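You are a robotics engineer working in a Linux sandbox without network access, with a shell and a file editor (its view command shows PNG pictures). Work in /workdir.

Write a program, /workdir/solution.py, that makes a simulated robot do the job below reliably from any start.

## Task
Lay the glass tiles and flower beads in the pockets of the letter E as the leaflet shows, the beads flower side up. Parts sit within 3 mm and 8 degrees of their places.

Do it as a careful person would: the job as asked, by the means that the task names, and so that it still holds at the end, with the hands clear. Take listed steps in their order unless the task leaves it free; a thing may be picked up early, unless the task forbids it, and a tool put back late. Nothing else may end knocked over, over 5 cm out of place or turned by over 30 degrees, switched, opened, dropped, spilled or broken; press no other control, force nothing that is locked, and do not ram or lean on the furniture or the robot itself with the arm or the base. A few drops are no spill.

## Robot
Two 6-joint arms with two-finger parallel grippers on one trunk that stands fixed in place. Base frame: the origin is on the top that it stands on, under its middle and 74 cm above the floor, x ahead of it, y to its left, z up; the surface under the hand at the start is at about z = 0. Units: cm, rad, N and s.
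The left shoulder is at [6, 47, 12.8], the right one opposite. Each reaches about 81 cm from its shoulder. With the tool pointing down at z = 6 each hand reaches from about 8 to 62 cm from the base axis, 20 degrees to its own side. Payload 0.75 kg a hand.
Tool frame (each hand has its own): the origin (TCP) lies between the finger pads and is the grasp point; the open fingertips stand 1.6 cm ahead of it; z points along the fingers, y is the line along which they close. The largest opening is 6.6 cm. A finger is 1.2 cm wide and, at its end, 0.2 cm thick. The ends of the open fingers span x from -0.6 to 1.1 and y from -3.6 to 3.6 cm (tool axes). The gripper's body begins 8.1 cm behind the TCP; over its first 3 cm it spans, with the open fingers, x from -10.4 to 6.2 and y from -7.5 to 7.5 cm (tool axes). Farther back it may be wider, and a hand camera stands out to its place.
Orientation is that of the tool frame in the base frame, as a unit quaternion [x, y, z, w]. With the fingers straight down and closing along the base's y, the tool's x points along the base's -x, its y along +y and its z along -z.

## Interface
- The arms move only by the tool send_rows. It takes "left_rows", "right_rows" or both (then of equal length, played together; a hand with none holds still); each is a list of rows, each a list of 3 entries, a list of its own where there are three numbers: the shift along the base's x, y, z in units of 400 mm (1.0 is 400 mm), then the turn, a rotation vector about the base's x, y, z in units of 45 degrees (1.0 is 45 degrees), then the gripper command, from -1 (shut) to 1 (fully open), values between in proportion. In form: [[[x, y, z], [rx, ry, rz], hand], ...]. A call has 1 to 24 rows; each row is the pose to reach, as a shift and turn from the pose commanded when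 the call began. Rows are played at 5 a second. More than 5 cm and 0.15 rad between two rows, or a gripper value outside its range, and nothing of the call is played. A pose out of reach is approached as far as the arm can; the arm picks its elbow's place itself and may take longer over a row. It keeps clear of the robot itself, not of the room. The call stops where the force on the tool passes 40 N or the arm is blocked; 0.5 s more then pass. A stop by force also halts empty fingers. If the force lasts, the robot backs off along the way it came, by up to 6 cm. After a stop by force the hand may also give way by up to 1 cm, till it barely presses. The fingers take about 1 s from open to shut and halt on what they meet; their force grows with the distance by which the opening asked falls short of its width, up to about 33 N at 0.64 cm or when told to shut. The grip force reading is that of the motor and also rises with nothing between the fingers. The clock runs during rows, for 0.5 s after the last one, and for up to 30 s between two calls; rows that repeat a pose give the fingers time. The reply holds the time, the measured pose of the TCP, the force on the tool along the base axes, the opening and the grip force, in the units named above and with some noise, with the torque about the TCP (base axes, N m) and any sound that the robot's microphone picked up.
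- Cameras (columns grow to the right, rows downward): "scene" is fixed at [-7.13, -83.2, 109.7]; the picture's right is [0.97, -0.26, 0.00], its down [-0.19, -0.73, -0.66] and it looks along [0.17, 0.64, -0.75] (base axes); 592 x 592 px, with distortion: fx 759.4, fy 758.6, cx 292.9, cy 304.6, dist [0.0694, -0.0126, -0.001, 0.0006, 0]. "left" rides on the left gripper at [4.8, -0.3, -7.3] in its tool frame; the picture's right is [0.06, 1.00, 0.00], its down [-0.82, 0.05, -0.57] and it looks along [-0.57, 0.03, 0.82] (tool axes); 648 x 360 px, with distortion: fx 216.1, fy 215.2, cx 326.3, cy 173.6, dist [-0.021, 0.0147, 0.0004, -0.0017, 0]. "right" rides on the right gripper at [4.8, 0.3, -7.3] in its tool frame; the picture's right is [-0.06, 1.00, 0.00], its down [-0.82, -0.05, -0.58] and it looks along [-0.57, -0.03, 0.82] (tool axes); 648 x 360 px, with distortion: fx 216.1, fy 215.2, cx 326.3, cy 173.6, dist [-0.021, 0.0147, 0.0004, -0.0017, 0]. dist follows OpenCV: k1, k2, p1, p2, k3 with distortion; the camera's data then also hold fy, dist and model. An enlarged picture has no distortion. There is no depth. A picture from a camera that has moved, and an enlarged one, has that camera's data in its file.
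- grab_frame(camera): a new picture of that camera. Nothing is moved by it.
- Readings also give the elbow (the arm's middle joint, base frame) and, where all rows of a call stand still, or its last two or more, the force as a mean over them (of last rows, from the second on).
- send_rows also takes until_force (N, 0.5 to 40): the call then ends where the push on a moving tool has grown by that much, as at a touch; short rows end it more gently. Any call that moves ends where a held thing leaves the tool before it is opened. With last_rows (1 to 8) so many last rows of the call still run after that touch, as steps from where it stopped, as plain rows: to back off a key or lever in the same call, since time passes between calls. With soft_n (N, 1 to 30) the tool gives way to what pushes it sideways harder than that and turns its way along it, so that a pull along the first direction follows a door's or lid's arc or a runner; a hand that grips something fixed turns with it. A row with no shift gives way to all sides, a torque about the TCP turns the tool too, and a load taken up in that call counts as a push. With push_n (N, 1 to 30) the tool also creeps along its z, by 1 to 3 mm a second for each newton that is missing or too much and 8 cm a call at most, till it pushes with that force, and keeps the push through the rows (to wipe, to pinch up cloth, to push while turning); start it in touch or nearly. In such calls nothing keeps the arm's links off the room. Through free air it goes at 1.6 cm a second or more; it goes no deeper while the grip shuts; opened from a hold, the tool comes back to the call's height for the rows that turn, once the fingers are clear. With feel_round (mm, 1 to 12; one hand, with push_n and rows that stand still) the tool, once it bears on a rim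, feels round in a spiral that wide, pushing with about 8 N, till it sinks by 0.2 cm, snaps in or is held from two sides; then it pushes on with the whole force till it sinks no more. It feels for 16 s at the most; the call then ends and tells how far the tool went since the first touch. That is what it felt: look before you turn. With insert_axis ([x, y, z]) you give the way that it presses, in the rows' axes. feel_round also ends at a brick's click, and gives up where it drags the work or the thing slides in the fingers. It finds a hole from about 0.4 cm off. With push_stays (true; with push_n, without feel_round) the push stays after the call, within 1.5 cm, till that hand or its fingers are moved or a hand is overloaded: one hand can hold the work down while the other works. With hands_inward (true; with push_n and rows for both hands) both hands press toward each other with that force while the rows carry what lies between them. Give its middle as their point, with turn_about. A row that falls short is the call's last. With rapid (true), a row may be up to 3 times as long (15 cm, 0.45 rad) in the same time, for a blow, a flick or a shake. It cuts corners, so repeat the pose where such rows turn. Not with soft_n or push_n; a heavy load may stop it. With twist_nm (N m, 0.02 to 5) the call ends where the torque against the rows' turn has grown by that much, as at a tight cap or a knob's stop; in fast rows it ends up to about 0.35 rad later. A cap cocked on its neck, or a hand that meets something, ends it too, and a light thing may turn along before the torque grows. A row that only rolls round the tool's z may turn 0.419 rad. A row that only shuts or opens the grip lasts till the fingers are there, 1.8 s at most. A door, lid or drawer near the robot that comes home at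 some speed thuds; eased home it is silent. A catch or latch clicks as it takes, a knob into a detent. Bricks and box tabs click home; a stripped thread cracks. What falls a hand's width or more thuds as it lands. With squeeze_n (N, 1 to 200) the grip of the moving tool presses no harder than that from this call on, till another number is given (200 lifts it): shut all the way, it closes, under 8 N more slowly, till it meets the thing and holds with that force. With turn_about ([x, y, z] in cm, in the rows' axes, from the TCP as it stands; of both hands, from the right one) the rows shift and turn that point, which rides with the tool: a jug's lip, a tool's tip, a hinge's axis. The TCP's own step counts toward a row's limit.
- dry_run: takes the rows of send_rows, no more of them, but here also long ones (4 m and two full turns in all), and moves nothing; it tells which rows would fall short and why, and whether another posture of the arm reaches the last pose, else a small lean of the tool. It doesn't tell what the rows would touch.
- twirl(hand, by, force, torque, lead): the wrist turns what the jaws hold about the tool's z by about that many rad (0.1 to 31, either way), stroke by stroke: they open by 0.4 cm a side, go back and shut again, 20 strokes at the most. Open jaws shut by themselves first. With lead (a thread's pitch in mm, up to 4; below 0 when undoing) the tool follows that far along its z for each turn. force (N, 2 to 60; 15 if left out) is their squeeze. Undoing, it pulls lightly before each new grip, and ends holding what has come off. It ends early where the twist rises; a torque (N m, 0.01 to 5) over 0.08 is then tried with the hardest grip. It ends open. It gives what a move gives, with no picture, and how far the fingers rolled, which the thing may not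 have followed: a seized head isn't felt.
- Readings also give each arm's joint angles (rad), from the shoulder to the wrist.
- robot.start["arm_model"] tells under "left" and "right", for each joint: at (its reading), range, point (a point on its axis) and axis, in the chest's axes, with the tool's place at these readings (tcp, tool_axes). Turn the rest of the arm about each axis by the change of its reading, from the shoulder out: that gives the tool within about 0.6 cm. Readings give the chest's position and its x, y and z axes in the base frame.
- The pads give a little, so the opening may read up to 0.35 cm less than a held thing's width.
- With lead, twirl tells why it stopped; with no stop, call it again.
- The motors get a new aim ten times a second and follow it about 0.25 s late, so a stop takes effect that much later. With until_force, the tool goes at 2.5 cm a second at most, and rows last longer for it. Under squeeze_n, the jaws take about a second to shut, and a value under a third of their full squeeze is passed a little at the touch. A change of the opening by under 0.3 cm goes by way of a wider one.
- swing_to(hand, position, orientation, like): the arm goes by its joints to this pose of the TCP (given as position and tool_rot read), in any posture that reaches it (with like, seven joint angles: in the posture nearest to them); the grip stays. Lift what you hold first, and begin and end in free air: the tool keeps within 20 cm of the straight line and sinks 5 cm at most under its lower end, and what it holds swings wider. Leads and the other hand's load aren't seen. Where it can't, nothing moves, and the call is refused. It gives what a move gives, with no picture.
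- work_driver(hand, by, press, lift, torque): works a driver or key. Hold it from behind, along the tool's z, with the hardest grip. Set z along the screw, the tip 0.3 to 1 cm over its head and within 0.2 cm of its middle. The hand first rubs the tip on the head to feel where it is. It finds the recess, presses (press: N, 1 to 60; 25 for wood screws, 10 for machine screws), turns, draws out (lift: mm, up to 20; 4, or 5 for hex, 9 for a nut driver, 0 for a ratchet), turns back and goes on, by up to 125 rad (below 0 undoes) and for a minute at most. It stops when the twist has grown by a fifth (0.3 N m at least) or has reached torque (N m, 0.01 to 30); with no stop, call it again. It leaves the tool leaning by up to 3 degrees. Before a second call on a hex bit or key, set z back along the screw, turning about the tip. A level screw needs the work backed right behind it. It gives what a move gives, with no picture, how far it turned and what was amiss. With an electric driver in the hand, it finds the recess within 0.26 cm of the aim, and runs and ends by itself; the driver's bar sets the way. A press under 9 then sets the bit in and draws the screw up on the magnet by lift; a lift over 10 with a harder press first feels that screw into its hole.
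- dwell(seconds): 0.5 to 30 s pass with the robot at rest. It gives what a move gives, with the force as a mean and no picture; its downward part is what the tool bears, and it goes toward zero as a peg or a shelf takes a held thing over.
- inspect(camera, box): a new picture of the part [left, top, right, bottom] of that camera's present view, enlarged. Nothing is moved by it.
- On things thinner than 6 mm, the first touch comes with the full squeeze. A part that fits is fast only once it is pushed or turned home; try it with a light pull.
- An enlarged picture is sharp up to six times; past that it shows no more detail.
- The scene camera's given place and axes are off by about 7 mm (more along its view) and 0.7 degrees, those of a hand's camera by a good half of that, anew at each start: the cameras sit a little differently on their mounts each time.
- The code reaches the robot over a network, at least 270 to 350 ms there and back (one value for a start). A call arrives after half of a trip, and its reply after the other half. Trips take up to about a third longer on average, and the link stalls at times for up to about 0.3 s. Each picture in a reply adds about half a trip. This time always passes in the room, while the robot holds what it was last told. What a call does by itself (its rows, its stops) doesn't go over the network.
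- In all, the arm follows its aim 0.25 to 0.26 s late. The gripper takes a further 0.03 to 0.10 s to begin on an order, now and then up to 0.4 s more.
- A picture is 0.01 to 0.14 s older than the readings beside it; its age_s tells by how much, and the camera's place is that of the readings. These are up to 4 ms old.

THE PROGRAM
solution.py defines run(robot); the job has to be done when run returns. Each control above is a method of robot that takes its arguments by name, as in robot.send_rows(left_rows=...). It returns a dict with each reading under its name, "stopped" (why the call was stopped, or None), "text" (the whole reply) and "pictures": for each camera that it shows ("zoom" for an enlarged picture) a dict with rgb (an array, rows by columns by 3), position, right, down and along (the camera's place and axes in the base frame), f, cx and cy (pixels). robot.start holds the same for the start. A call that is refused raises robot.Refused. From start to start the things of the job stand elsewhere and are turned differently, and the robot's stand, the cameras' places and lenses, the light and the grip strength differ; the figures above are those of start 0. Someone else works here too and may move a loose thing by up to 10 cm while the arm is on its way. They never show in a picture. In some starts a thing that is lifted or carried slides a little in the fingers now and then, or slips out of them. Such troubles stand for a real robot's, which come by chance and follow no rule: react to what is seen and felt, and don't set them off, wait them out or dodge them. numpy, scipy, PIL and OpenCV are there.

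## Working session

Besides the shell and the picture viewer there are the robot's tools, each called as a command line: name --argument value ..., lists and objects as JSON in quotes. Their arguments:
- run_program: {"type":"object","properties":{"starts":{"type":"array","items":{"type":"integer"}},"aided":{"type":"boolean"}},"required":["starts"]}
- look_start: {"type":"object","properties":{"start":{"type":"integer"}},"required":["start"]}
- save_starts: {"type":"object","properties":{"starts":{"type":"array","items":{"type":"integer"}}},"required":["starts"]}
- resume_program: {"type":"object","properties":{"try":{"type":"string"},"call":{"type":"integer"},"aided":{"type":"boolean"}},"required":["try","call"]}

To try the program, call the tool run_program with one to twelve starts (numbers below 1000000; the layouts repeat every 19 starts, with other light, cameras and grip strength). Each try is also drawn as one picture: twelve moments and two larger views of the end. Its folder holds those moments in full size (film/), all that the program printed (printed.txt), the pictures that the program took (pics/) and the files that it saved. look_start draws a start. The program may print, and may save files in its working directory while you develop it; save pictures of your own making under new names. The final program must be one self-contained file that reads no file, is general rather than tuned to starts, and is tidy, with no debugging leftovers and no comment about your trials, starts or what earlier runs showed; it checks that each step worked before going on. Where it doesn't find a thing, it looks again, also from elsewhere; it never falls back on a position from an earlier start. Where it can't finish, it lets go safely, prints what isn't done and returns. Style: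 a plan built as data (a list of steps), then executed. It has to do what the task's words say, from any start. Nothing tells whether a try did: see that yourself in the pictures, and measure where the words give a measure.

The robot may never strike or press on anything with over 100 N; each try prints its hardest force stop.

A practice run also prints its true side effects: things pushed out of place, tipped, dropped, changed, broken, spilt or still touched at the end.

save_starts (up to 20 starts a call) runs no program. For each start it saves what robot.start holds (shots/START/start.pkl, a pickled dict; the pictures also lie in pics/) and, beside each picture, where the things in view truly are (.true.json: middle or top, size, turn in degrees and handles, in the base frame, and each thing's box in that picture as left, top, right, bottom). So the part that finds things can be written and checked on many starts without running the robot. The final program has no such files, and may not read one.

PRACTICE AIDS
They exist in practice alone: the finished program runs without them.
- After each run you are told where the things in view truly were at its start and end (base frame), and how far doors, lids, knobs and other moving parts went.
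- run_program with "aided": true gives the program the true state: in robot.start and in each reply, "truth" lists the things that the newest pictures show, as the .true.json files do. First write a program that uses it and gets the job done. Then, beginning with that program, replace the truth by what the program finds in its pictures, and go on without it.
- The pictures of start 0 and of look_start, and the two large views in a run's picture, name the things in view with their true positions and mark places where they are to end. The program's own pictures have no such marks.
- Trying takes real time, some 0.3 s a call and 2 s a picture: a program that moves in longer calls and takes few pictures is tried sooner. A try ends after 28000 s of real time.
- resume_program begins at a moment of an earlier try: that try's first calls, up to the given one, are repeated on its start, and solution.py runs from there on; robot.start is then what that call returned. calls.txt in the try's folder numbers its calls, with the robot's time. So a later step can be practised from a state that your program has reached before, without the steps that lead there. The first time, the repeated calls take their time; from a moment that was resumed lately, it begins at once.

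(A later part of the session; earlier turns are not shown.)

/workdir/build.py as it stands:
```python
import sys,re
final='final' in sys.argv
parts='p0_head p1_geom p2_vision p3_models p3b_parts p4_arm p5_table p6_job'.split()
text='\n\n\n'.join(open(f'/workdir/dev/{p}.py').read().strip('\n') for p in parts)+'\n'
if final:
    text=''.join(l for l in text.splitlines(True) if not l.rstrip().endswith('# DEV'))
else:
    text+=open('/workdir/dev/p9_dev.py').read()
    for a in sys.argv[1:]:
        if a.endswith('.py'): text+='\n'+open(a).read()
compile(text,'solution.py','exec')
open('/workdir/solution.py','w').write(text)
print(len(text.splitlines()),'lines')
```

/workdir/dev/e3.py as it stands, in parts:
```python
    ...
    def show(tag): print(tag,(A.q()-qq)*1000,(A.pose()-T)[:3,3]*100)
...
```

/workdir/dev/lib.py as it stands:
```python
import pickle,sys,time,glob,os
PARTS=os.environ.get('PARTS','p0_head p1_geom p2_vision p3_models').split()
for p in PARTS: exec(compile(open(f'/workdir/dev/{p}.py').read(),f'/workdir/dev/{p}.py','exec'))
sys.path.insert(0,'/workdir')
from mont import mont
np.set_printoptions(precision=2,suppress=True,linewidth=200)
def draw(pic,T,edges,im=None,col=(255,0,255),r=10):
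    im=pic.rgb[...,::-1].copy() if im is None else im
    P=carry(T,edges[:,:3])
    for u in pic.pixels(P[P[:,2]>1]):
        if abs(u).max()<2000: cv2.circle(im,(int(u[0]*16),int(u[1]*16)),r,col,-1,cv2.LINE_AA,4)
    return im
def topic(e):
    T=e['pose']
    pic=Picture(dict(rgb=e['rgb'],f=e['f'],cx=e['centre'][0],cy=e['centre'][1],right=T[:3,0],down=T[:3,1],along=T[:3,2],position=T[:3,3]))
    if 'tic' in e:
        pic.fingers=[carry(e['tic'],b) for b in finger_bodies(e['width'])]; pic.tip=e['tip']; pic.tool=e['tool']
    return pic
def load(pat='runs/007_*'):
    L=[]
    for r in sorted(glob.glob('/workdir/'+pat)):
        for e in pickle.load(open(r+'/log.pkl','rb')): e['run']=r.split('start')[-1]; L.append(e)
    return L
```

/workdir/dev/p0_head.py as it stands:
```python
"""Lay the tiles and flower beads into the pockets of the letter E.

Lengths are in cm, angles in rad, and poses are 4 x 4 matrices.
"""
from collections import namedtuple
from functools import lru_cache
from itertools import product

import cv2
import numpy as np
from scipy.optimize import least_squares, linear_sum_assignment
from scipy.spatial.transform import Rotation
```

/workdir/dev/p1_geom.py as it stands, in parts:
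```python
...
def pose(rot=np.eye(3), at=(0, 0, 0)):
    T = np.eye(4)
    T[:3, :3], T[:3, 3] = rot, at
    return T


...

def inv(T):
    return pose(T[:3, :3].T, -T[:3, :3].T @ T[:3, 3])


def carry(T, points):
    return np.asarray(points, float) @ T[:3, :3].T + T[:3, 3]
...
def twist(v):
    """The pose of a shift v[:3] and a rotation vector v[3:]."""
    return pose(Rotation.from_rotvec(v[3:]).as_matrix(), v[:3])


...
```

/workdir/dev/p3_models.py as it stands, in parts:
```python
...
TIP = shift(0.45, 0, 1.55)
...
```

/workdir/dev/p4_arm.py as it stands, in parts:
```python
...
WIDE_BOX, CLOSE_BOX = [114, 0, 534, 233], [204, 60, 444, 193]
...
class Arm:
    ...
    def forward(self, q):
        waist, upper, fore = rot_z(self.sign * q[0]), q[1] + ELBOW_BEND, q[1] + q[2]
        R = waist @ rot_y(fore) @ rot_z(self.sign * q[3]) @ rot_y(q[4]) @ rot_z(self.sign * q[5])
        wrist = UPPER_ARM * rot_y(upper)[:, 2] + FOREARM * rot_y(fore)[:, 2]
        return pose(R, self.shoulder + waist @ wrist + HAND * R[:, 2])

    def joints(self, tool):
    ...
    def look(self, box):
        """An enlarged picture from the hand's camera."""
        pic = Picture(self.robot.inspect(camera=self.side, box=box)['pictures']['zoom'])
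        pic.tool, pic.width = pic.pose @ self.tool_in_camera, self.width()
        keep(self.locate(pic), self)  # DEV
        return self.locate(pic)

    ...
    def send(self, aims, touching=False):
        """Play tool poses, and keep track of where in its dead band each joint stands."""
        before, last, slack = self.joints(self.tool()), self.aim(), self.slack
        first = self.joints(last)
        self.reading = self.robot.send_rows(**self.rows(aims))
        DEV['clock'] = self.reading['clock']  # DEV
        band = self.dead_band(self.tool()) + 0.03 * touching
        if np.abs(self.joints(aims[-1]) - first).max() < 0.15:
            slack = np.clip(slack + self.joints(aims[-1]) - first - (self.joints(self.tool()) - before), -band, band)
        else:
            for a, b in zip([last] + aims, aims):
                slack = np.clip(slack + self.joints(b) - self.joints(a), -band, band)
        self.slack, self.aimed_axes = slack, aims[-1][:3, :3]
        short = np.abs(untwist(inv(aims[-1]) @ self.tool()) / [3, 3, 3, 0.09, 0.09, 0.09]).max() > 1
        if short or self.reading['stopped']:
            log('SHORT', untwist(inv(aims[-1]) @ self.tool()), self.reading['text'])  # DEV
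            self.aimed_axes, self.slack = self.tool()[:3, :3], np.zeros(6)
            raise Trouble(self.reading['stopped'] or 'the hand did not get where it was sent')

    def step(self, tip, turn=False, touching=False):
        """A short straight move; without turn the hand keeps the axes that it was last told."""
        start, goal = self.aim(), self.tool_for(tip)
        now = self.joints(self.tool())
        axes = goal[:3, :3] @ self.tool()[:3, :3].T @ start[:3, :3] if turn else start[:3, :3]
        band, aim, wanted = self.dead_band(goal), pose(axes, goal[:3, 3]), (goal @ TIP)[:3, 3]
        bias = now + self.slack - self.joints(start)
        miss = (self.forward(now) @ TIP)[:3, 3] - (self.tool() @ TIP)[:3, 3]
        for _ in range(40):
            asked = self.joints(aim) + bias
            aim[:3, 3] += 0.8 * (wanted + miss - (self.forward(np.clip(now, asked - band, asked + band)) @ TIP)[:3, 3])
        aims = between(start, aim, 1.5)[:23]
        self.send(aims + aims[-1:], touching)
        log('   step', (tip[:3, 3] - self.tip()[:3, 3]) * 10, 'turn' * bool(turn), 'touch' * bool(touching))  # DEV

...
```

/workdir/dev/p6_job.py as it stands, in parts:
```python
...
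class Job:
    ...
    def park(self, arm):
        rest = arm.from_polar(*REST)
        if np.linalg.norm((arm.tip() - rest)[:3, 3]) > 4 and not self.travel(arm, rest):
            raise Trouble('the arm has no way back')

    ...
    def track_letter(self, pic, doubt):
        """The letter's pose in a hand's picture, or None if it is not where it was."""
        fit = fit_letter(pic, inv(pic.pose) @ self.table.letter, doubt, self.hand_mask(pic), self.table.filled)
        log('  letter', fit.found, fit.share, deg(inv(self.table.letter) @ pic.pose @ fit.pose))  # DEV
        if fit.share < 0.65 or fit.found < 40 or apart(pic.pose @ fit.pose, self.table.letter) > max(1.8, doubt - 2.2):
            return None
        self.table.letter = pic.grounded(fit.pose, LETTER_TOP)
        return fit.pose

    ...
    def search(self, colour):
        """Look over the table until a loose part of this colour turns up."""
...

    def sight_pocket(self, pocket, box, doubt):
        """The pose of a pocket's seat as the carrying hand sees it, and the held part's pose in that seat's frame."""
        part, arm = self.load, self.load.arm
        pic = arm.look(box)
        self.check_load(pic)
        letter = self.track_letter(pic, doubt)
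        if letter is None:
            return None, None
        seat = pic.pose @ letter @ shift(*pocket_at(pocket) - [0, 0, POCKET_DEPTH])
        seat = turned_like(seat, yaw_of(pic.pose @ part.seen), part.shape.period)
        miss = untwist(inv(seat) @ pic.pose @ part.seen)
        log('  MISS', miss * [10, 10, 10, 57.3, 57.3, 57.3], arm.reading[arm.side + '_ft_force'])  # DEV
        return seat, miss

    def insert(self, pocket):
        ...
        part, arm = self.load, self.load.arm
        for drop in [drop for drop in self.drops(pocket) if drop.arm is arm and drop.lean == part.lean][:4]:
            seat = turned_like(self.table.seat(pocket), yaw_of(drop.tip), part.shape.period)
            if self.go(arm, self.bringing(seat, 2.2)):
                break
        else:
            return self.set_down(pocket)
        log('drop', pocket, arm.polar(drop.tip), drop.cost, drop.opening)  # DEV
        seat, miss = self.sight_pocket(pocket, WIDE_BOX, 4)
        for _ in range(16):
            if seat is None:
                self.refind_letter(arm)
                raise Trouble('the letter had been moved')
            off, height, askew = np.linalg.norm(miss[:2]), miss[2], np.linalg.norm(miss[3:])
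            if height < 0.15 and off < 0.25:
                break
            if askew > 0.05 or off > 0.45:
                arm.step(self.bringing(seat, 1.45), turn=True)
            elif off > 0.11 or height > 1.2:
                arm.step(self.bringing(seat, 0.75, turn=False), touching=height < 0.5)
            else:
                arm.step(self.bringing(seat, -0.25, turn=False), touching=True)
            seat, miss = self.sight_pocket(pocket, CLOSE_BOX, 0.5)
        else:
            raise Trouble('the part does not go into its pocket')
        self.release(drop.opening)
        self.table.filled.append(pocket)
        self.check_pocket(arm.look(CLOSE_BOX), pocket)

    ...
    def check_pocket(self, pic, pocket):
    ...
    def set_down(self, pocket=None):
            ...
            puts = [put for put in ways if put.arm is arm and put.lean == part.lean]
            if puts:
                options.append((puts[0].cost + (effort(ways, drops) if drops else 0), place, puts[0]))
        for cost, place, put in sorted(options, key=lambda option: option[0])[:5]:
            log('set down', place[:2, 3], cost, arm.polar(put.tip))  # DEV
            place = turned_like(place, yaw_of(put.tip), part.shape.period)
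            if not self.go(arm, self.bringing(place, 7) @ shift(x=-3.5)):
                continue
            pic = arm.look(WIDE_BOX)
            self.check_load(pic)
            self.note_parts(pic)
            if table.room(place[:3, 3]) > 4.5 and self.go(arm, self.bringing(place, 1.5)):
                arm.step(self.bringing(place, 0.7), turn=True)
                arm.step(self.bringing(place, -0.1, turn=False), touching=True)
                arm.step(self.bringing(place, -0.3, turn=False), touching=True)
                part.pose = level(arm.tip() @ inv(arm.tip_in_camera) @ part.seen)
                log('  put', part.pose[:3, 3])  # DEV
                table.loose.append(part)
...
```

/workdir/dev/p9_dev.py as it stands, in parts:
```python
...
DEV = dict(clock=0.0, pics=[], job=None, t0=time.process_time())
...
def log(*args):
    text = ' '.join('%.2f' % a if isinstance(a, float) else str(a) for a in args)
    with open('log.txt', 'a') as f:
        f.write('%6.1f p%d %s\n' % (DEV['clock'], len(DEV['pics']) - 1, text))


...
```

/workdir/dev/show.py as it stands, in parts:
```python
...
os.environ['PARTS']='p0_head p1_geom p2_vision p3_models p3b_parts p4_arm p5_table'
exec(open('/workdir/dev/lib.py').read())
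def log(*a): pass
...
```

View /workdir/pics/v.png

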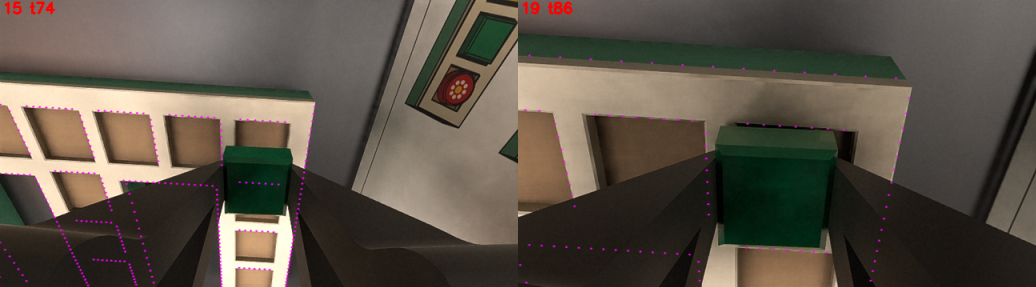

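```bash
cd /workdir && python3 - <<'E'
exec(open('/workdir/dev/show.py').read().split("if __name__")[0])
# confirm the drift: repeat the prior @ inv(prior) @ T chain
T=twist(np.array([1,2,3,.3,.2,.5]))
for k in range(22):
    P=T
    for _ in range(3): T=P@(inv(P)@T)
    if k%3==0: print(k,np.abs(T[:3,:3]@T[:3,:3].T-np.eye(3)).max())
E
python3 - <<'E'
import re
def sub(f,a,b):
    s=open('/workdir/dev/'+f).read(); assert a in s,(f,a); open('/workdir/dev/'+f,'w').write(s.replace(a,b))
sub('p1_geom.py','''def inv(T):
    return pose(T[:3, :3].T, -T[:3, :3].T @ T[:3, 3])


''','')
sub('p0_head.py','import numpy as np\n','import numpy as np\nfrom numpy.linalg import inv, norm\n')
sub('p4_arm.py','''        for _ in range(40):
            asked = self.joints(aim) + bias
            aim[:3, 3] += 0.8 * (wanted + miss - (self.forward(np.clip(now, asked - band, asked + band)) @ TIP)[:3, 3])
''','''        trials = []
        for _ in range(40):
            asked = self.joints(aim) + bias
            short = wanted + miss - (self.forward(np.clip(now, asked - band, asked + band)) @ TIP)[:3, 3]
            trials.append((np.linalg.norm(short), aim))
            aim = pose(axes, np.clip(aim[:3, 3] + 0.8 * short, goal[:3, 3] - 2, goal[:3, 3] + 2))
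        aim = min(trials, key=lambda trial: trial[0])[1]
''')
sub('p6_job.py','''        seat, miss = self.sight_pocket(pocket, WIDE_BOX, 4)
        for _ in range(16):
''','''        for attempt in range(16):
            seat, miss = self.sight_pocket(pocket, 0.5 if attempt else 4)
''')
sub('p6_job.py','''            seat, miss = self.sight_pocket(pocket, CLOSE_BOX, 0.5)
''','')
sub('p6_job.py','if askew > 0.05 or off > 0.45:','if askew > 0.05 or off > 0.45 or height > 2:')
sub('p6_job.py','def sight_pocket(self, pocket, box, doubt):','def sight_pocket(self, pocket, doubt):')
sub('p6_job.py','''        pic = arm.look(box)
''','''        pic = arm.look(WIDE_BOX)
''')
sub('p6_job.py','self.check_pocket(arm.look(CLOSE_BOX), pocket)','self.check_pocket(arm.look(WIDE_BOX), pocket)')
sub('p6_job.py','fit.found < 40','fit.found < 25')
sub('p4_arm.py',"self.reading['text'])  # DEV","self.reading['stopped'])  # DEV")
import glob
for f in glob.glob('/workdir/dev/p[1-6]*.py'):
    s=open(f).read(); open(f,'w').write(s.replace('np.linalg.norm','norm'))
E
cat > dev/ed.py <<'E'
def sub(f,a,b,n=1):
    s=open('/workdir/dev/'+f).read(); assert s.count(a)>=1 and (n==0 or s.count(a)==n),(f,s.count(a),a); open('/workdir/dev/'+f,'w').write(s.replace(a,b))
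E
python3 build.py
```

```text
0 1.7763568394002505e-15
3 5.935252289646087e-13
6 2.0360224617377298e-10
9 6.983558042961135e-08
12 2.395390871168246e-05
15 0.008252134900943453
18 18.088153433402734
21 inf
1399 lines
<stdin>:7: RuntimeWarning: overflow encountered in matmul
```

run_program --starts '[1,4]'

```text
start 1: the program ran to its end; ended at 382 s after 350 calls; force stops 0; side effects: mo r3 is still touched; picture: runs/010_start1/film.png
truly, at the start (base frame, cm): pocketed ee letter middle [30.4, -3.8, 1.3], turned -86.0 degrees; glass tile middle [30.0, 19.0, 1.0], turned -179.0 degrees; glass tile middle [43.5, 15.8, 0.6], turned -171.0 degrees; glass tile middle [42.7, 21.0, 0.6], turned 161.0 degrees; flower bead middle [5.6, 17.0, 0.6], turned 39.0 degrees; glass tile middle [8.0, 6.5, 0.6], turned 102.0 degrees; glass tile middle [49.6, 25.5, 0.6], turned 119.0 degrees; flower bead middle [18.5, 29.9, 0.6], turned -85.0 degrees; glass tile middle [43.4, 6.6, 0.6], turned 129.0 degrees; glass tile middle [46.3, -28.0, 0.6], turned 85.0 degrees; flower bead middle [12.2, -21.6, 0.6], turned 153.0 degrees; glass tile middle [13.2, 3.6, 0.6], turned 52.0 degrees; glass tile middle [45.5, -20.5, 0.6], turned 158.0 degrees; glass tile middle [25.7, 8.5, 1.0], turned 2.0 degrees; glass tile middle [14.6, -7.1, 0.6], turned 78.0 degrees; glass tile middle [20.4, -19.4, 1.0], turned -169.0 degrees
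truly, at the end (base frame, cm): pocketed ee letter middle [31.9, -5.6, 1.3], turned -76.0 degrees; glass tile middle [30.0, 19.0, 1.0], turned -179.0 degrees; glass tile middle [43.5, 15.8, 0.6], turned -171.0 degrees; glass tile middle [39.6, 0.9, 2.7], turned 104.0 degrees; flower bead middle [5.6, 17.0, 0.6], turned 39.0 degrees; glass tile middle [8.0, 6.5, 0.6], turned 102.0 degrees; glass tile middle [49.6, 25.5, 0.6], turned 119.0 degrees; flower bead middle [18.5, 29.9, 0.6], turned -85.0 degrees; glass tile middle [43.4, 6.6, 0.6], turned 129.0 degrees; glass tile middle [32.3, -7.0, 2.7], turned -76.0 degrees; flower bead middle [12.2, -21.6, 0.6], turned 153.0 degrees; glass tile middle [13.2, 3.6, 0.6], turned 52.0 degrees; glass tile middle [45.5, -20.5, 0.6], turned 158.0 degrees; glass tile middle [30.8, 46.9, 25.3], turned 90.0 degrees; glass tile middle [14.6, -7.1, 0.6], turned 78.0 degrees; glass tile middle [41.0, -4.8, 2.7], turned -166.0 degrees
Not done: lay a green part in pocket (6, 0)

start 4: the program ran to its end; ended at 676 s after 586 calls; force stops 0; side effects: mo r0 is still touched; picture: runs/010_start4/film.png
truly, at the start (base frame, cm): pocketed ee letter middle [30.7, -1.6, 1.3], turned -93.0 degrees; glass tile middle [15.7, 8.4, 0.6], turned 178.0 degrees; glass tile middle [23.8, 37.2, 0.6], turned 87.0 degrees; glass tile middle [39.7, 16.0, 0.6], turned 177.0 degrees; flower bead middle [23.8, 15.0, 1.0], turned 142.0 degrees; glass tile middle [33.1, 36.2, 0.6], turned -65.0 degrees; glass tile middle [19.3, 26.9, 1.0], turned 122.0 degrees; flower bead middle [38.3, 23.9, 0.6], turned 169.0 degrees; glass tile middle [32.5, 16.7, 1.0], turned -47.0 degrees; glass tile middle [30.5, -15.7, 1.0],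 turned -20.0 degrees; flower bead middle [15.3, -36.9, 0.6], turned -178.0 degrees; glass tile middle [32.7, -37.1, 0.6], turned 66.0 degrees; glass tile middle [11.1, -30.2, 0.6], turned 146.0 degrees; glass tile middle [15.2, 0.4, 0.6], turned -57.0 degrees; glass tile middle [42.1, -30.6, 0.6], turned -96.0 degrees; glass tile middle [4.9, -13.3, 0.6], turned 143.0 degrees
truly, at the end (base frame, cm): pocketed ee letter middle [31.7, 0.5, 1.3], turned -103.0 degrees; glass tile middle [41.5, 2.7, 2.7], turned 167.0 degrees; glass tile middle [35.7, 4.1, 2.7], turned -13.0 degrees; glass tile middle [22.6, 1.2, 2.7], turned 167.0 degrees; flower bead middle [23.3, 15.0, 1.0], turned 142.0 degrees; glass tile middle [33.1, 36.2, 0.6], turned -65.0 degrees; glass tile middle [40.8, -0.2, 2.7], turned 76.0 degrees; flower bead middle [38.3, 23.9, 0.6], turned 169.0 degrees; glass tile middle [32.0, 16.9, 1.0], turned -47.0 degrees; glass tile middle [40.1, -2.9, 2.7], turned -14.0 degrees; flower bead middle [15.3, -36.9, 0.6], turned -178.0 degrees; glass tile middle [32.0, -46.9, 25.2], turned 90.0 degrees; glass tile middle [11.1, -30.2, 0.6], turned 146.0 degrees; glass tile middle [31.4, -0.9, 2.7], turned -103.0 degrees; glass tile middle [29.9, 5.6, 2.7], turned -13.0 degrees; glass tile middle [23.9, 7.0, 2.7], turned 167.0 degrees
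Not done: lay a yellow part in pocket (6, 1)
```

```bash
cd /workdir; grep -E "=====|TROUBLE|SEATED|SHORT|no route|set down" runs/010_start1/log.txt | cut -c1-170 | tail -n +5; echo; grep -E "=====|TROUBLE|SEATED|SHORT|no route|set down" runs/010_start4/log.txt | cut -c1-170 | tail -n +5
```

```text
  37.4 p7 ===== lay a green part in pocket (0, 0)
  80.7 p21 SEATED (0, 0) green 0.82 0.75 [-0.47 -0.29  1.31 -0.1   1.16  0.64] 0.00 20.93
  80.7 p21 ===== lay a green part in pocket (0, 2)
 117.1 p31 SEATED (0, 2) green 0.82 0.76 [ 0.23  0.27 -0.09  0.53 -1.72  0.25] 0.00 18.26
 117.1 p31 ===== lay a green part in pocket (3, 2)
 139.1 p35    no route right [48.87  1.05  4.62  0.56  0.01]
 173.8 p51 TROUBLE the part does not go into its pocket
 189.9 p56 SEATED (3, 2) green 0.90 0.79 [ 0.24 -0.4  -0.23 -0.26  0.24  0.66] 0.00 15.00
 189.9 p56 ===== lay a green part in pocket (6, 0)
 243.1 p76 TROUBLE the part does not go into its pocket
 275.7 p92 TROUBLE the part does not go into its pocket
 308.1 p108 TROUBLE the part does not go into its pocket
 341.5 p124 TROUBLE the part does not go into its pocket
 374.6 p140 TROUBLE the part does not go into its pocket

  38.2 p7 ===== lay a green part in pocket (0, 0)
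  77.1 p17 SEATED (0, 0) green 0.85 0.80 [ 0.71  0.74 -0.45 -0.49 -0.16 -0.11] 0.00 2.27
  77.1 p17 ===== lay a green part in pocket (0, 2)
  93.7 p21 set down [13. -6.] 0.07 [53.46 -1.44  0.45 -0.18  0.  ]
 121.2 p25 set down [13. -6.] 0.07 [53.46 -1.44  0.45 -0.18  0.  ]
 147.5 p29 set down [13. -6.] 0.07 [53.46 -1.44  0.45 -0.18  0.  ]
 212.2 p46 SEATED (0, 2) green 0.76 0.68 [ 0.94 -0.09  2.18 -0.32 -3.49 -0.97] 0.00 7.59
 212.2 p46 TROUBLE the pocket is still empty
 214.2 p46 ===== lay a green part in pocket (3, 2)
 261.2 p65 TROUBLE the part does not go into its pocket
 274.9 p70 SEATED (3, 2) green 0.88 0.79 [ 0.45  1.12  0.59  1.81  0.21 -0.23] 0.00 21.72
 274.9 p70 ===== lay a green part in pocket (6, 0)
 314.8 p83 SEATED (6, 0) green 0.80 0.71 [ 0.35 -1.01  0.82 -0.99  0.81  0.24] 0.01 10.04
 314.8 p83 ===== lay a green part in pocket (6, 2)
 353.9 p93 SEATED (6, 2) green 0.76 0.74 [-0.77 -0.58  2.09 -1.27 -1.3   0.08] 0.00 2.37
 353.9 p93 ===== lay a yellow part in pocket (0, 1)
 382.5 p101 SEATED (0, 1) yellow 0.85 0.76 [-0.85  1.15  1.93  1.4   0.7   0.08] 0.00 19.18
 382.5 p101 ===== lay a yellow part in pocket (2, 0)
 411.5 p109 TROUBLE the letter had been moved
 428.2 p115 SEATED (2, 0) yellow 0.79 0.72 [-0.54  0.83  0.65 -0.43  2.81 -0.7 ] 0.00 11.31
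 428.2 p115 ===== lay a yellow part in pocket (4, 0)
 476.9 p130 SEATED (4, 0) yellow 0.83 0.78 [ 0.6   0.94  0.71  0.42 -0.84  0.09] 0.00 13.95
 476.9 p130 ===== lay a yellow part in pocket (6, 1)
 530.3 p150 TROUBLE the part does not go into its pocket
 564.7 p166 TROUBLE the part does not go into its pocket
 600.3 p182 TROUBLE the part does not go into its pocket
 634.8 p198 TROUBLE the part does not go into its pocket
 669.3 p214 TROUBLE the part does not go into its pocket
```

```bash
cd /workdir && grep -E "=====|MISS|step|drop|  letter" runs/010_start1/log.txt | sed -n '/pocket (0, 0)/,$p' | cut -c1-130 | head -120
```

```text
  37.4 p7 ===== lay a green part in pocket (0, 0)
  51.4 p9    step [ 0.39 -0.68  0.01] turn 
  52.6 p9    step [ 1.01 -0.95  2.26]  
  53.8 p9    step [-1.25  0.83 -0.49]  
  57.3 p10    step [ 0.81 -0.94  0.95]  
  61.8 p11 drop (0, 0) [56.17 -0.95  2.58 -0.59  0.21] 0.37 3.70
  61.8 p12   letter 179 0.99 [ 4.41  8.9  -0.09  0.14  0.04  1.47]
  61.8 p12   MISS [-2.07 -5.32 27.37 -1.16  0.63 -1.6 ] [1.3, -1.1, 2.7]
  63.8 p12    step [-1.29 -0.93  0.08] turn 
  63.8 p13   letter 154 0.99 [ 0.05 -0.34  0.03  0.05 -0.05 -0.03]
  63.8 p13   MISS [-1.65  1.56 14.08 -0.07 -0.29 -0.29] [0.4, -1.7, 2.7]
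  65.6 p13    step [-1.37 -1.44  0.65]  
  65.6 p14   letter 115 1.00 [ 0.15  0.24  0.07  0.05 -0.07  0.  ]
  65.6 p14   MISS [-2.32  1.31  6.84 -0.35  0.23 -0.14] [-4.7, 4.2, 0.7]
  67.3 p14    step [ 0.63 -0.28  0.75]  
  67.3 p15   letter 117 1.00 [-0.18  0.39  0.13  0.06 -0.06 -0.01]
  67.3 p15   MISS [-1.23 -0.32  6.69 -0.39  0.73  0.03] [-5.6, 7.1, -0.6]
  69.0 p15    step [-0.86 -0.17  0.78]  
  69.0 p16   letter 118 0.99 [ 0.06 -0.22 -0.02  0.05 -0.11  0.02]
  69.0 p16   MISS [-0.77  1.03  6.61 -0.31  0.59  0.25] [-7.2, 8.6, -1.1]
  70.8 p16    step [-1.42 -0.24  0.5 ]  
  70.8 p17   letter 121 0.99 [-0.   -0.04 -0.05  0.08 -0.09  0.03]
  70.8 p17   MISS [-0.53  1.23  6.58 -0.31  0.75  0.12] [-3.9, 5.3, -1.7]
  72.5 p17    step [ 0.33 -0.25 -0.06]  
  72.5 p18   letter 125 0.99 [-0.13 -0.09 -0.18  0.04 -0.07 -0.03]
  72.5 p18   MISS [-0.68 -0.29  7.24 -0.5   0.99  0.19] [-5.1, 6.3, -0.7]
  74.5 p18    step [-0.42  1.85 -4.75]  touch
  74.5 p19   letter 104 0.99 [ 0.87  0.09 -0.19  0.04 -0.06 -0.39]
  74.5 p19   MISS [0.1  0.09 1.67 0.16 0.26 0.77] [3.8, -3.5, 10.7]
  76.2 p19    step [-0.7   1.53 -4.77]  touch
  76.2 p20   letter 105 0.99 [ 0.42 -0.37 -0.08  0.07 -0.07 -0.16]
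  76.2 p20   MISS [ 0.81  0.34  1.41  0.12 -0.06  0.93] [-8.1, 8.5, 5.7]
  80.7 p20    step [-2.01  1.43 -2.24]  
  80.7 p21   letter 207 1.00 [ 0.2   0.53 -0.06  0.15  0.06 -0.15]
  80.7 p21 ===== lay a green part in pocket (0, 2)
  95.3 p23    step [ 0.21 -0.5  -0.23] turn 
  96.5 p23    step [ 0.22 -0.32  0.74]  
  97.9 p23    step [-0.03  0.22 -0.31]  
 101.6 p24    step [-0.68 -0.37  1.84]  
 105.4 p25 drop (0, 2) [54.01  0.89  2.5   0.73  0.  ] 0.08 3.70
 105.4 p26   letter 149 0.99 [-8.11 -6.7   0.73  0.18  0.14 -1.47]
 105.4 p26   MISS [ -6.62 -10.19  24.13   0.44   0.36   1.46] [1.8, 1.1, 1.9]
 107.5 p26    step [ 3.03 -2.53  2.  ] turn 
 107.5 p27   letter 112 0.99 [0.66 0.07 1.06 0.13 0.15 0.04]
 107.5 p27   MISS [ 3.64  2.04 12.24  0.24  0.3   0.05] [2.3, 2.5, 1.6]
 109.2 p27    step [ 1.86 -1.1   1.82]  
 109.2 p28   letter 99 0.95 [0.85 0.94 0.65 0.07 0.09 0.1 ]
 109.2 p28   MISS [ 1.84  1.63  6.18  0.1   0.27 -0.05] [1.5, 3.3, 1.7]
 111.0 p28    step [ 0.4  -0.04  1.38]  
 111.0 p29   letter 100 0.96 [ 0.26  0.58  0.72  0.06  0.15 -0.05]
 111.0 p29   MISS [ 0.68  0.38  5.99  0.07  0.36 -0.07] [-4.8, -5.6, 0.2]
 112.7 p29    step [-0.27  0.81 -3.58]  touch
 112.7 p30   letter 89 0.99 [0.56 0.8  0.7  0.03 0.12 0.01]
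 112.7 p30   MISS [-0.55 -0.17  1.2  -0.46  1.12 -0.21] [2.7, 4.6, 12.3]
 117.1 p30    step [ 0.23 -0.65  1.72]  
 117.1 p31   letter 178 0.99 [0.1  1.27 0.75 0.17 0.09 0.06]
 117.1 p31 ===== lay a green part in pocket (3, 2)
 133.0 p33    step [ 1.83 -0.96  1.87] turn 
 134.2 p33    step [1.01 0.24 1.37]  
 135.4 p33    step [0.8  1.19 0.18]  
 139.1 p34    step [-0.99 -0.45  1.09]  
 145.3 p35 drop (3, 2) [48.77  1.05  2.5  -1.03  0.  ] 0.16 3.70
 145.3 p36   letter 157 1.00 [ 4.73 -0.69  0.07  0.01 -0.04 -0.19]
 145.3 p36   MISS [ 1.25  6.46 29.16  0.16 -0.37  0.43] [0.6, 1.2, 2.8]
 147.4 p36    step [-0.5   1.5   2.05] turn 
 147.4 p37   letter 132 0.99 [ 0.3   0.33  0.16  0.08 -0.06 -0.04]
 147.4 p37   MISS [-0.05 -1.51 12.24 -0.15  0.33  0.07] [1.4, 1.8, 0.7]
 149.2 p37    step [-0.04  0.52 -0.51]  
 149.2 p38   letter 124 0.98 [-0.12  0.04  0.29  0.07 -0.05 -0.  ]
 149.2 p38   MISS [ 0.06 -0.44  8.13 -0.3   0.68 -0.01] [-4.1, -5.9, 0.3]
 150.9 p38    step [-0.83 -0.66 -4.28]  touch
 150.9 p39   letter 113 0.97 [-0.07 -0.04 -0.05  0.08 -0.02  0.04]
 150.9 p39   MISS [0.59 0.25 1.81 0.15 0.16 0.16] [0.8, 0.8, 11.5]
 152.7 p39    step [-1.18 -1.45 -4.74]  touch
 152.7 p40   letter 109 0.96 [-0.46  0.42  0.53  0.1  -0.06  0.13]
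 152.7 p40   MISS [ 0.69  0.48  1.84 -0.01  0.28  0.12] [-4.9, -8.1, 5.2]
 154.4 p40    step [-0.88 -0.96 -4.02]  touch
 154.4 p41   letter 113 0.98 [ 0.04 -0.23  0.32  0.09 -0.06 -0.01]
 154.4 p41   MISS [0.68 0.5  1.78 0.18 0.23 0.15] [1.2, 2.9, 10.9]
 156.2 p41    step [-0.87 -0.96 -4.22]  touch
 156.2 p42   letter 112 0.97 [ 0.09 -0.14  0.25  0.08 -0.05  0.  ]
 156.2 p42   MISS [0.69 0.51 1.75 0.21 0.16 0.14] [0.8, 2.6, 12.5]
 157.9 p42    step [-0.86 -0.99 -4.28]  touch
 157.9 p43   letter 112 0.97 [-0.01 -0.11  0.26  0.07 -0.04  0.01]
 157.9 p43   MISS [0.71 0.51 1.75 0.2  0.09 0.13] [0.5, 1.5, 11.5]
 159.7 p43    step [-0.86 -0.96 -4.28]  touch
 159.7 p44   letter 112 0.97 [ 0.09 -0.11  0.28  0.06 -0.04 -0.01]
 159.7 p44   MISS [0.7  0.51 1.74 0.2  0.11 0.12] [1.2, 1.1, 10.1]
 161.5 p44    step [-1.09 -1.46 -4.28]  touch
 161.5 p45   letter 113 0.98 [-0.41  0.29  0.28  0.11 -0.01  0.12]
 161.5 p45   MISS [ 0.66  0.58  1.87 -0.11  0.37  0.07] [-5.3, -8.5, 4.9]
 163.2 p45    step [-0.94 -1.1  -4.29]  touch
 163.2 p46   letter 112 0.97 [-0.09  0.04  0.24  0.09 -0.02  0.  ]
 163.2 p46   MISS [0.7  0.6  1.78 0.09 0.16 0.1 ] [1.1, 2.0, 12.6]
 165.0 p46    step [-0.8  -1.   -4.33]  touch
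 165.0 p47   letter 112 0.97 [-0.01 -0.19  0.25  0.07 -0.01 -0.01]
 165.0 p47   MISS [ 0.69  0.57  1.8  -0.03  0.1   0.13] [0.2, 1.6, 11.5]
 166.8 p47    step [-0.83 -0.97 -4.35]  touch
 166.8 p48   letter 111 0.97 [-0.08 -0.4   0.44  0.07 -0.02  0.01]
 166.8 p48   MISS [ 0.68  0.55  1.82 -0.23  0.26  0.01] [-5.5, -7.0, 5.0]
 168.5 p48    step [-1.24 -0.87 -4.13]  touch
 168.5 p49   letter 112 0.97 [ 0.13  0.23  0.33  0.11 -0.    0.  ]
 168.5 p49   MISS [ 0.69  0.57  1.79 -0.1   0.19  0.06] [1.5, 1.9, 12.7]
 170.3 p49    step [-0.7  -0.96 -4.24]  touch
 170.3 p50   letter 112 0.97 [ 0.08 -0.24  0.24  0.11 -0.02 -0.01]
 170.3 p50   MISS [ 0.7   0.56  1.77 -0.05  0.17  0.04] [0.6, 2.3, 11.6]
 172.1 p50    step [-0.83 -1.03 -4.32]  touch
 172.1 p51   letter 112 0.97 [-0.02 -0.09  0.35  0.1  -0.01  0.03]
 172.1 p51   MISS [ 0.7   0.57  1.79 -0.23  0.29 -0.01] [-5.3, -6.9, 4.7]
 173.8 p51    step [-0.83 -0.91 -4.19]  touch
 175.7 p51    step [-2.88 -1.63 -0.58]  
 179.8 p51 drop (3, 2) [48.53  1.05  2.5   0.55  0.  ] 0.04 3.70
 179.8 p52   letter 228 1.00 [0.29 0.38 0.19 0.09 0.06 0.16]
 179.8 p52   MISS [-0.72 -1.08 23.45  1.03  1.01 -0.27] [2.5, 3.1, 0.5]
 181.7 p52    step [-0.82 -0.08 -0.49] turn 
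 181.7 p53   letter 172 0.99 [ 0.43 -0.08  0.13  0.09  0.07  0.01]
 181.7 p53   MISS [ 0.66 -0.8  14.85  0.52  0.56  0.06] [3.5, 5.8, -0.6]
 183.5 p53    step [0.23 1.66 1.36]  
 183.5 p54   letter 129 0.94 [ 0.29  0.34  0.46  0.06  0.15 -0.01]
 183.5 p54   MISS [-0.97  0.36  6.03  0.29  0.36  0.04] [2.8, 6.1, 0.3]
```

```bash
cd /workdir && sed -n '/pocket (0, 2)/,/p29/p' runs/010_start4/log.txt | grep -v "  step" | cut -c1-200 | head -34; echo; grep -B3 -A3 "no route" runs/010_start1/log.txt | cut -c1-300; echo; grep -B12 -A4 "letter had been" runs/010_start4/log.txt | cut -c1-200; python3 - <<'E'
import re,numpy as np
for r in ('1','4'):
    v=[[float(x) for x in re.search(r'MISS \[(.*?)\]',l).group(1).split()] for l in open(f'/workdir/runs/010_start{r}/log.txt') if 'MISS' in l]
    v=np.array(v); print(np.histogram(v[:,2],np.arange(0,8,0.5))[0])
E
tail -1 runs/010_start4/log.txt; ls -l --time-style=full-iso runs/010_start4/ | head
```

```text
  77.1 p17 ===== lay a green part in pocket (0, 2)
  77.1 p17 choose (0, 2) green [[0.2, 0.1, 0.1, 1.6], [0.1, 0.0, 0.0, 0.5], [0.1, 0.0, 0.0, 0.1], [0.1, 0.0, 0.0, 0.1]]
  81.3 p17    went left [48.69 -1.37  8.   -0.    0.  ] 9 [-2.09  0.15  3.9 ]
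  81.3 p18   part green green [0.96 0.88 0.5  0.43] [-1.75 -0.76 -0.15  0.03  0.05 33.22] at [15.2   0.25 -0.01] 0.00
  81.3 p18 dry right hand would fall short: row 15, 16, 17, 18, 19, 20 (row 15: the arm would meet the other arm; short by 0.9 cm and 0.0 rad; no clear posture reaches the last pose from here)
  81.3 p18 pick left green [15.2   0.25 -0.01] [47.65 -1.38  0.44  0.39  0.  ] 0.02 3.70
  85.2 p18    went left [47.65 -1.38  2.84  0.39  0.  ] 5 [-2.24  0.33 -9.9 ]
  85.2 p19   part green green [1.   0.94] [-0.33 -0.09  0.28 -0.08  0.03 -0.22] at [15.17  0.27  0.01] 0.00
  90.0 p20   part green green [0.89 0.81] [-0.01 -0.12  0.6   0.04  0.15  0.03] at [15.16  0.26  0.07] 0.00
  90.0 p20   grip miss [-0.22 -1.    1.74]
  92.1 p20   shut 2.10 [ 0.68 -0.53 -7.34 -0.02 -0.06  0.24]
  93.7 p21   held 2.10 0.90 0.82 [ 0.09  0.02  0.31  0.02 -0.17 -0.08] 0.91 0.83 [ 0.07  0.03  0.34  0.07 -0.16 -0.08]
  93.7 p21 set down [13. -6.] 0.07 [53.46 -1.44  0.45 -0.18  0.  ]
  98.1 p21    went left [56.83 -1.45  7.24 -0.18 -0.  ] 7 [-1.44  2.63 -3.45]
  98.1 p22   held 2.10 0.96 0.78 [-0.04 -0.02 -0.11  0.06  0.19 -0.03] 0.97 0.80 [-0.09 -0.04  0.    0.15  0.21  0.06]
 101.1 p22    went left [53.39 -1.44  1.76 -0.19 -0.  ] 3 [  1.11   0.93 -11.11]
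 105.0 p22   put [12.77 -6.03  0.05]
 109.0 p22 choose (0, 2) green [[0.2, 0.1, 1.6, 0.1], [0.1, 0.0, 0.5, 0.0], [0.1, 0.0, 0.1, 0.0], [0.1, 0.0, 0.1, 0.0]]
 109.0 p22 dry right hand would fall short: row 12, 13, 14, 15, 16, 17, 18 (row 12: the arm would meet the other arm; short by 0.7 cm and 0.017 rad; no clear posture reaches the last pose from here)
 109.0 p22 dry right hand would fall short: row 12, 13, 14, 15, 16, 17, 18 (row 12: the arm would meet the other arm; short by 0.7 cm and 0.017 rad; no clear posture reaches the last pose from here)
 109.0 p22 pick left green [12.77 -6.03  0.05] [53.46 -1.44  0.5  -0.19  0.  ] 0.00 3.70
 112.9 p22    went left [53.46 -1.44  2.9  -0.19  0.  ] 5 [ 3.37  1.86 -4.4 ]
 112.9 p23   part green green [0.87 0.79] [0.82 0.24 0.07 0.01 0.09 0.06] at [12.79 -6.11  0.05] 0.00
 117.6 p24   part green green [0.92 0.85] [-0.2  -0.22  0.12 -0.06  0.02  0.01] at [12.77 -6.09  0.06] 0.01
 117.6 p24   grip miss [-0.61  0.28 -1.03]
 119.6 p24   shut 2.10 [ -0.78  -0.69 -10.14  -0.06   0.77   0.03]
 121.2 p25   held 2.10 0.73 0.66 [ 0.44 -0.11  0.    0.11  0.53  0.07] 0.84 0.76 [0.02 0.04 1.27 0.19 0.07 0.05]
 121.2 p25 set down [13. -6.] 0.07 [53.46 -1.44  0.45 -0.18  0.  ]
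 124.8 p25    went left [56.93 -1.45  7.65 -0.17  0.02] 3 [-1.41  0.92 -4.68]
 124.8 p26   held 2.10 0.80 0.77 [-0.19  0.12  0.49  0.05 -0.26 -0.07] 0.93 0.81 [-0.47  0.07  1.27 -0.24 -0.52 -0.06]
 127.6 p26    went left [53.5  -1.44  2.02 -0.18  0.02] 3 [-0.94  0.97 -4.88]
 131.4 p26   put [12.94 -6.07 -0.04]
 135.5 p26 choose (0, 2) green [[0.2, 0.1, 1.6, 0.1], [0.1, 0.0, 0.5, 0.0], [0.1, 0.0, 0.1, 0.0], [0.1, 0.0, 0.1, 0.0]]
 135.5 p26 dry right hand would fall short: row 12, 13, 14, 15, 16, 17, 18 (row 12: the arm would meet the other arm; short by 0.7 cm and 0.017 rad; no clear posture reaches the last pose from here)

 139.1 p35 dry right hand would fall short: row 22, 23, 24 (row 22: joint 6 at its end (1 is at the shoulder); short by 1.3 cm and 2.635 rad; another posture of the arm reaches the last pose)
 139.1 p35 dry right hand would fall short: row 22, 23, 24 (row 22: joint 6 at its end (1 is at the shoulder); short by 1.3 cm and 2.635 rad; another posture of the arm reaches the last pose)
 139.1 p35 dry right hand would fall short: row 19, 20, 21, 22, 23, 24 (row 19: joint 6 at its end (1 is at the shoulder); short by 1.1 cm and 2.74 rad; another posture of the arm reaches the last pose)
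 139.1 p35    no route right [48.87  1.05  4.62  0.56  0.01]
 145.3 p35    went right [48.83  1.05  4.62 -1.01  0.01] 17 [-0.88 -2.14 -7.27]
 145.3 p35 drop (3, 2) [48.77  1.05  2.5  -1.03  0.  ] 0.16 3.70
 145.3 p36   held 2.08 0.97 0.83 [-0.16 -0.05  0.16  0.03 -0.21  0.04] 0.89 0.83 [-0.47 -0.15  0.94  0.16 -0.33  0.11]

 404.2 p106   held 2.10 0.73 0.74 [-0.88  0.27 -0.14  0.05  0.69  0.08] 0.92 0.85 [-0.18  0.01 -2.33  0.07  1.49  0.06]
 404.2 p106   letter 109 0.98 [ 0.18  0.05  0.19  0.16 -0.1   0.03]
 404.2 p106   MISS [ 0.66  1.32 20.3  -1.22  0.65  0.36] [0.3, 1.9, 2.1]
 406.2 p106    step [-1.2  -0.75 -0.86] turn 
 406.2 p107   held 2.10 0.74 0.73 [ 0.02 -0.03 -0.11  0.01  0.14 -0.01] 0.93 0.87 [ 0.7  -0.27 -2.13  0.06  0.81  0.05]
 406.2 p107   letter 103 0.96 [-0.16 -0.24  0.32  0.1  -0.14 -0.06]
 406.2 p107   MISS [-0.15  0.96 13.38 -0.81  1.77  0.18] [3.9, -6.8, 1.1]
 408.1 p107    step [ 0.33 -1.31  1.76]  
 408.1 p108   held 2.10 0.88 0.83 [-0.04  0.    0.06  0.05  0.06  0.05] 0.91 0.84 [-0.14  0.01  0.29  0.12  0.06  0.03]
 408.1 p108   letter 62 0.63 [ 0.35 -0.24  0.33  0.25 -0.39 -0.41]
 411.5 p108    went left [49.06 -1.09 20.   -0.    0.26] 7 [-2.86  4.59  2.18]
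 411.5 p109 find letter 258 0.96 [311.65 -18.7   25.    -0.    -0.   -91.94]
 411.5 p109 TROUBLE the letter had been moved
 415.5 p109    went left [52.63 -1.    4.89 -0.61  0.03] 6 [ 2.07 -3.49 -6.73]
 415.5 p109 drop (2, 0) [52.72 -1.    2.5  -0.6   0.  ] 0.05 3.70
 415.5 p110   held 2.10 0.87 0.80 [ 0.1   0.01 -0.02 -0.05 -0.16  0.  ] 0.86 0.80 [ 0.08 -0.03  0.06 -0.24 -0.26 -0.05]
 415.5 p110   letter 138 0.99 [ 0.01 -0.15  0.17  0.15 -0.13  0.04]
[ 0  0  3 14  4 20  0  0 11  2  3  2  8  9  1]
[ 1  4  2  1  0  0 18 35  5  8  2  2  3  6  5]
 675.9 p214 cpu 41.81
total 1420
-rw-r--r-- 1 agent agent   12132 1970-01-01 00:00:00.000000000 +0000 calls.txt
drwxr-xr-x 2 agent agent    4096 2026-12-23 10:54:46.887543435 +0000 film
-rw-r--r-- 1 agent agent 1060168 1970-01-01 00:00:00.000000000 +0000 film.png
-rw-r--r-- 1 agent agent  204947 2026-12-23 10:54:06.747764393 +0000 log.pkl
-rw-r--r-- 1 agent agent   68623 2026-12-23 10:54:06.746181522 +0000 log.txt
drwxr-xr-x 2 agent agent   20480 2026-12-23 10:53:54.803149350 +0000 pics
-rw-r--r-- 1 agent agent      45 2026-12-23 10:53:59.339541429 +0000 printed.txt
-rw-r--r-- 1 agent agent   67640 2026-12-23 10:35:41.404562100 +0000 solution.py
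```

```bash
cd /workdir && grep -E "p14[0-9] |p13[0-9] " runs/010_start4/log.txt | grep -E "held|MISS|shut|part " | cut -c1-170 | head -24; python3 dev/show.py 010_start4 2 1 107r 108 134r 149r
```

```text
 476.9 p130 ===== lay a yellow part in pocket (6, 1)
 481.9 p131   part yellow yellow [0.81 0.74 0.49 0.38] [ -1.6   -1.18   1.86  -0.1    0.07 -24.53] at [ 32.09 -36.72   0.19] 0.00
 486.1 p132   part yellow yellow [1.   0.95] [ 0.11 -0.14 -0.61 -0.09 -0.1  -0.14] at [ 32.09 -36.73   0.13] 0.00
 490.6 p133   part yellow yellow [0.9  0.83] [ 0.33 -0.07  0.18 -0.07 -0.17  0.02] at [ 32.12 -36.75   0.14] 0.00
 492.6 p133   shut 2.10 [ 0.03  0.21 -7.6  -0.27 -0.18  0.18]
 494.2 p134   held 2.10 0.89 0.78 [ 0.55 -0.01  1.12  0.03 -0.27 -0.3 ] 0.89 0.82 [ 0.35  0.01  1.42  0.1   0.03 -0.36]
 500.1 p135   held 2.10 0.95 0.86 [-0.26  0.02  0.08  0.02  0.39  0.16] 0.96 0.87 [-0.34  0.04  0.2   0.12  0.52  0.2 ]
 500.1 p135   MISS [ 3.36 -3.09 25.51  0.8   0.15  0.19] [0.1, 2.1, 2.7]
 502.0 p136   held 2.10 0.89 0.85 [ 0.01 -0.01 -0.16  0.01  0.29 -0.19] 0.91 0.85 [ 0.06  0.02 -0.33  0.06  0.4  -0.21]
 502.0 p136   MISS [-0.28 -4.25 14.82  0.36  0.72 -0.04] [0.0, 3.5, 1.8]
 503.8 p137   held 2.10 0.82 0.74 [-0.04  0.03  0.1  -0.02  0.12 -0.16] 0.88 0.76 [-0.39 -0.07  1.07  0.01 -0.15 -0.01]
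 503.8 p137   MISS [-0.58 -0.56  6.51  0.27  0.57 -0.2 ] [0.4, 1.4, 2.6]
 505.7 p138   held 2.10 0.88 0.81 [ 0.41 -0.05 -0.18  0.03 -1.08  0.19] 0.87 0.81 [-2.25  0.61  4.87  0.11  0.22  0.04]
 505.7 p138   MISS [-0.51 -0.53  3.27  0.3  -0.4   0.3 ] [-4.1, -10.6, 8.7]
 507.6 p139   held 2.10 0.92 0.82 [ 0.1  -0.01 -0.14 -0.01 -0.28 -0.06] 0.87 0.67 [ 1.25 -0.01 -0.19 -0.1   2.75  0.01]
 507.6 p139   MISS [-0.35 -0.6   3.12  0.22 -0.78  0.52] [-4.0, -10.1, 8.1]
 509.6 p140   held 2.10 0.93 0.83 [-0.01  0.05  0.03 -0.01  0.05 -0.02] 0.75 0.67 [ 0.79  0.09  0.45  0.15  3.64 -0.32]
 509.6 p140   MISS [-0.33 -0.58  3.18  0.25 -0.76  0.67] [-4.1, -8.3, 6.5]
 511.5 p141   held 2.10 0.93 0.82 [ 0.   -0.04 -0.02  0.01 -0.03  0.01] 0.82 0.69 [ 0.75  0.01  0.31  0.1   3.85 -0.15]
 511.5 p141   MISS [-0.25 -0.69  3.14  0.25 -0.75  0.84] [-3.5, -11.0, 6.8]
 513.4 p142   held 2.10 0.92 0.82 [ 0.02 -0.01 -0.07 -0.    0.07  0.11] 0.85 0.69 [ 0.92 -0.    0.01 -0.    3.82 -0.22]
 513.4 p142   MISS [-0.21 -0.78  3.08  0.25 -0.69  1.13] [-3.9, -11.4, 7.2]
 515.2 p143   held 2.10 0.93 0.85 [-0.03  0.01  0.06  0.01  0.01 -0.14] 0.80 0.67 [ 0.92  0.06  0.21  0.23  3.5  -0.32]
 515.2 p143   MISS [-0.22 -0.81  3.12  0.26 -0.69  1.15] [-4.6, -10.2, 8.1]
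```

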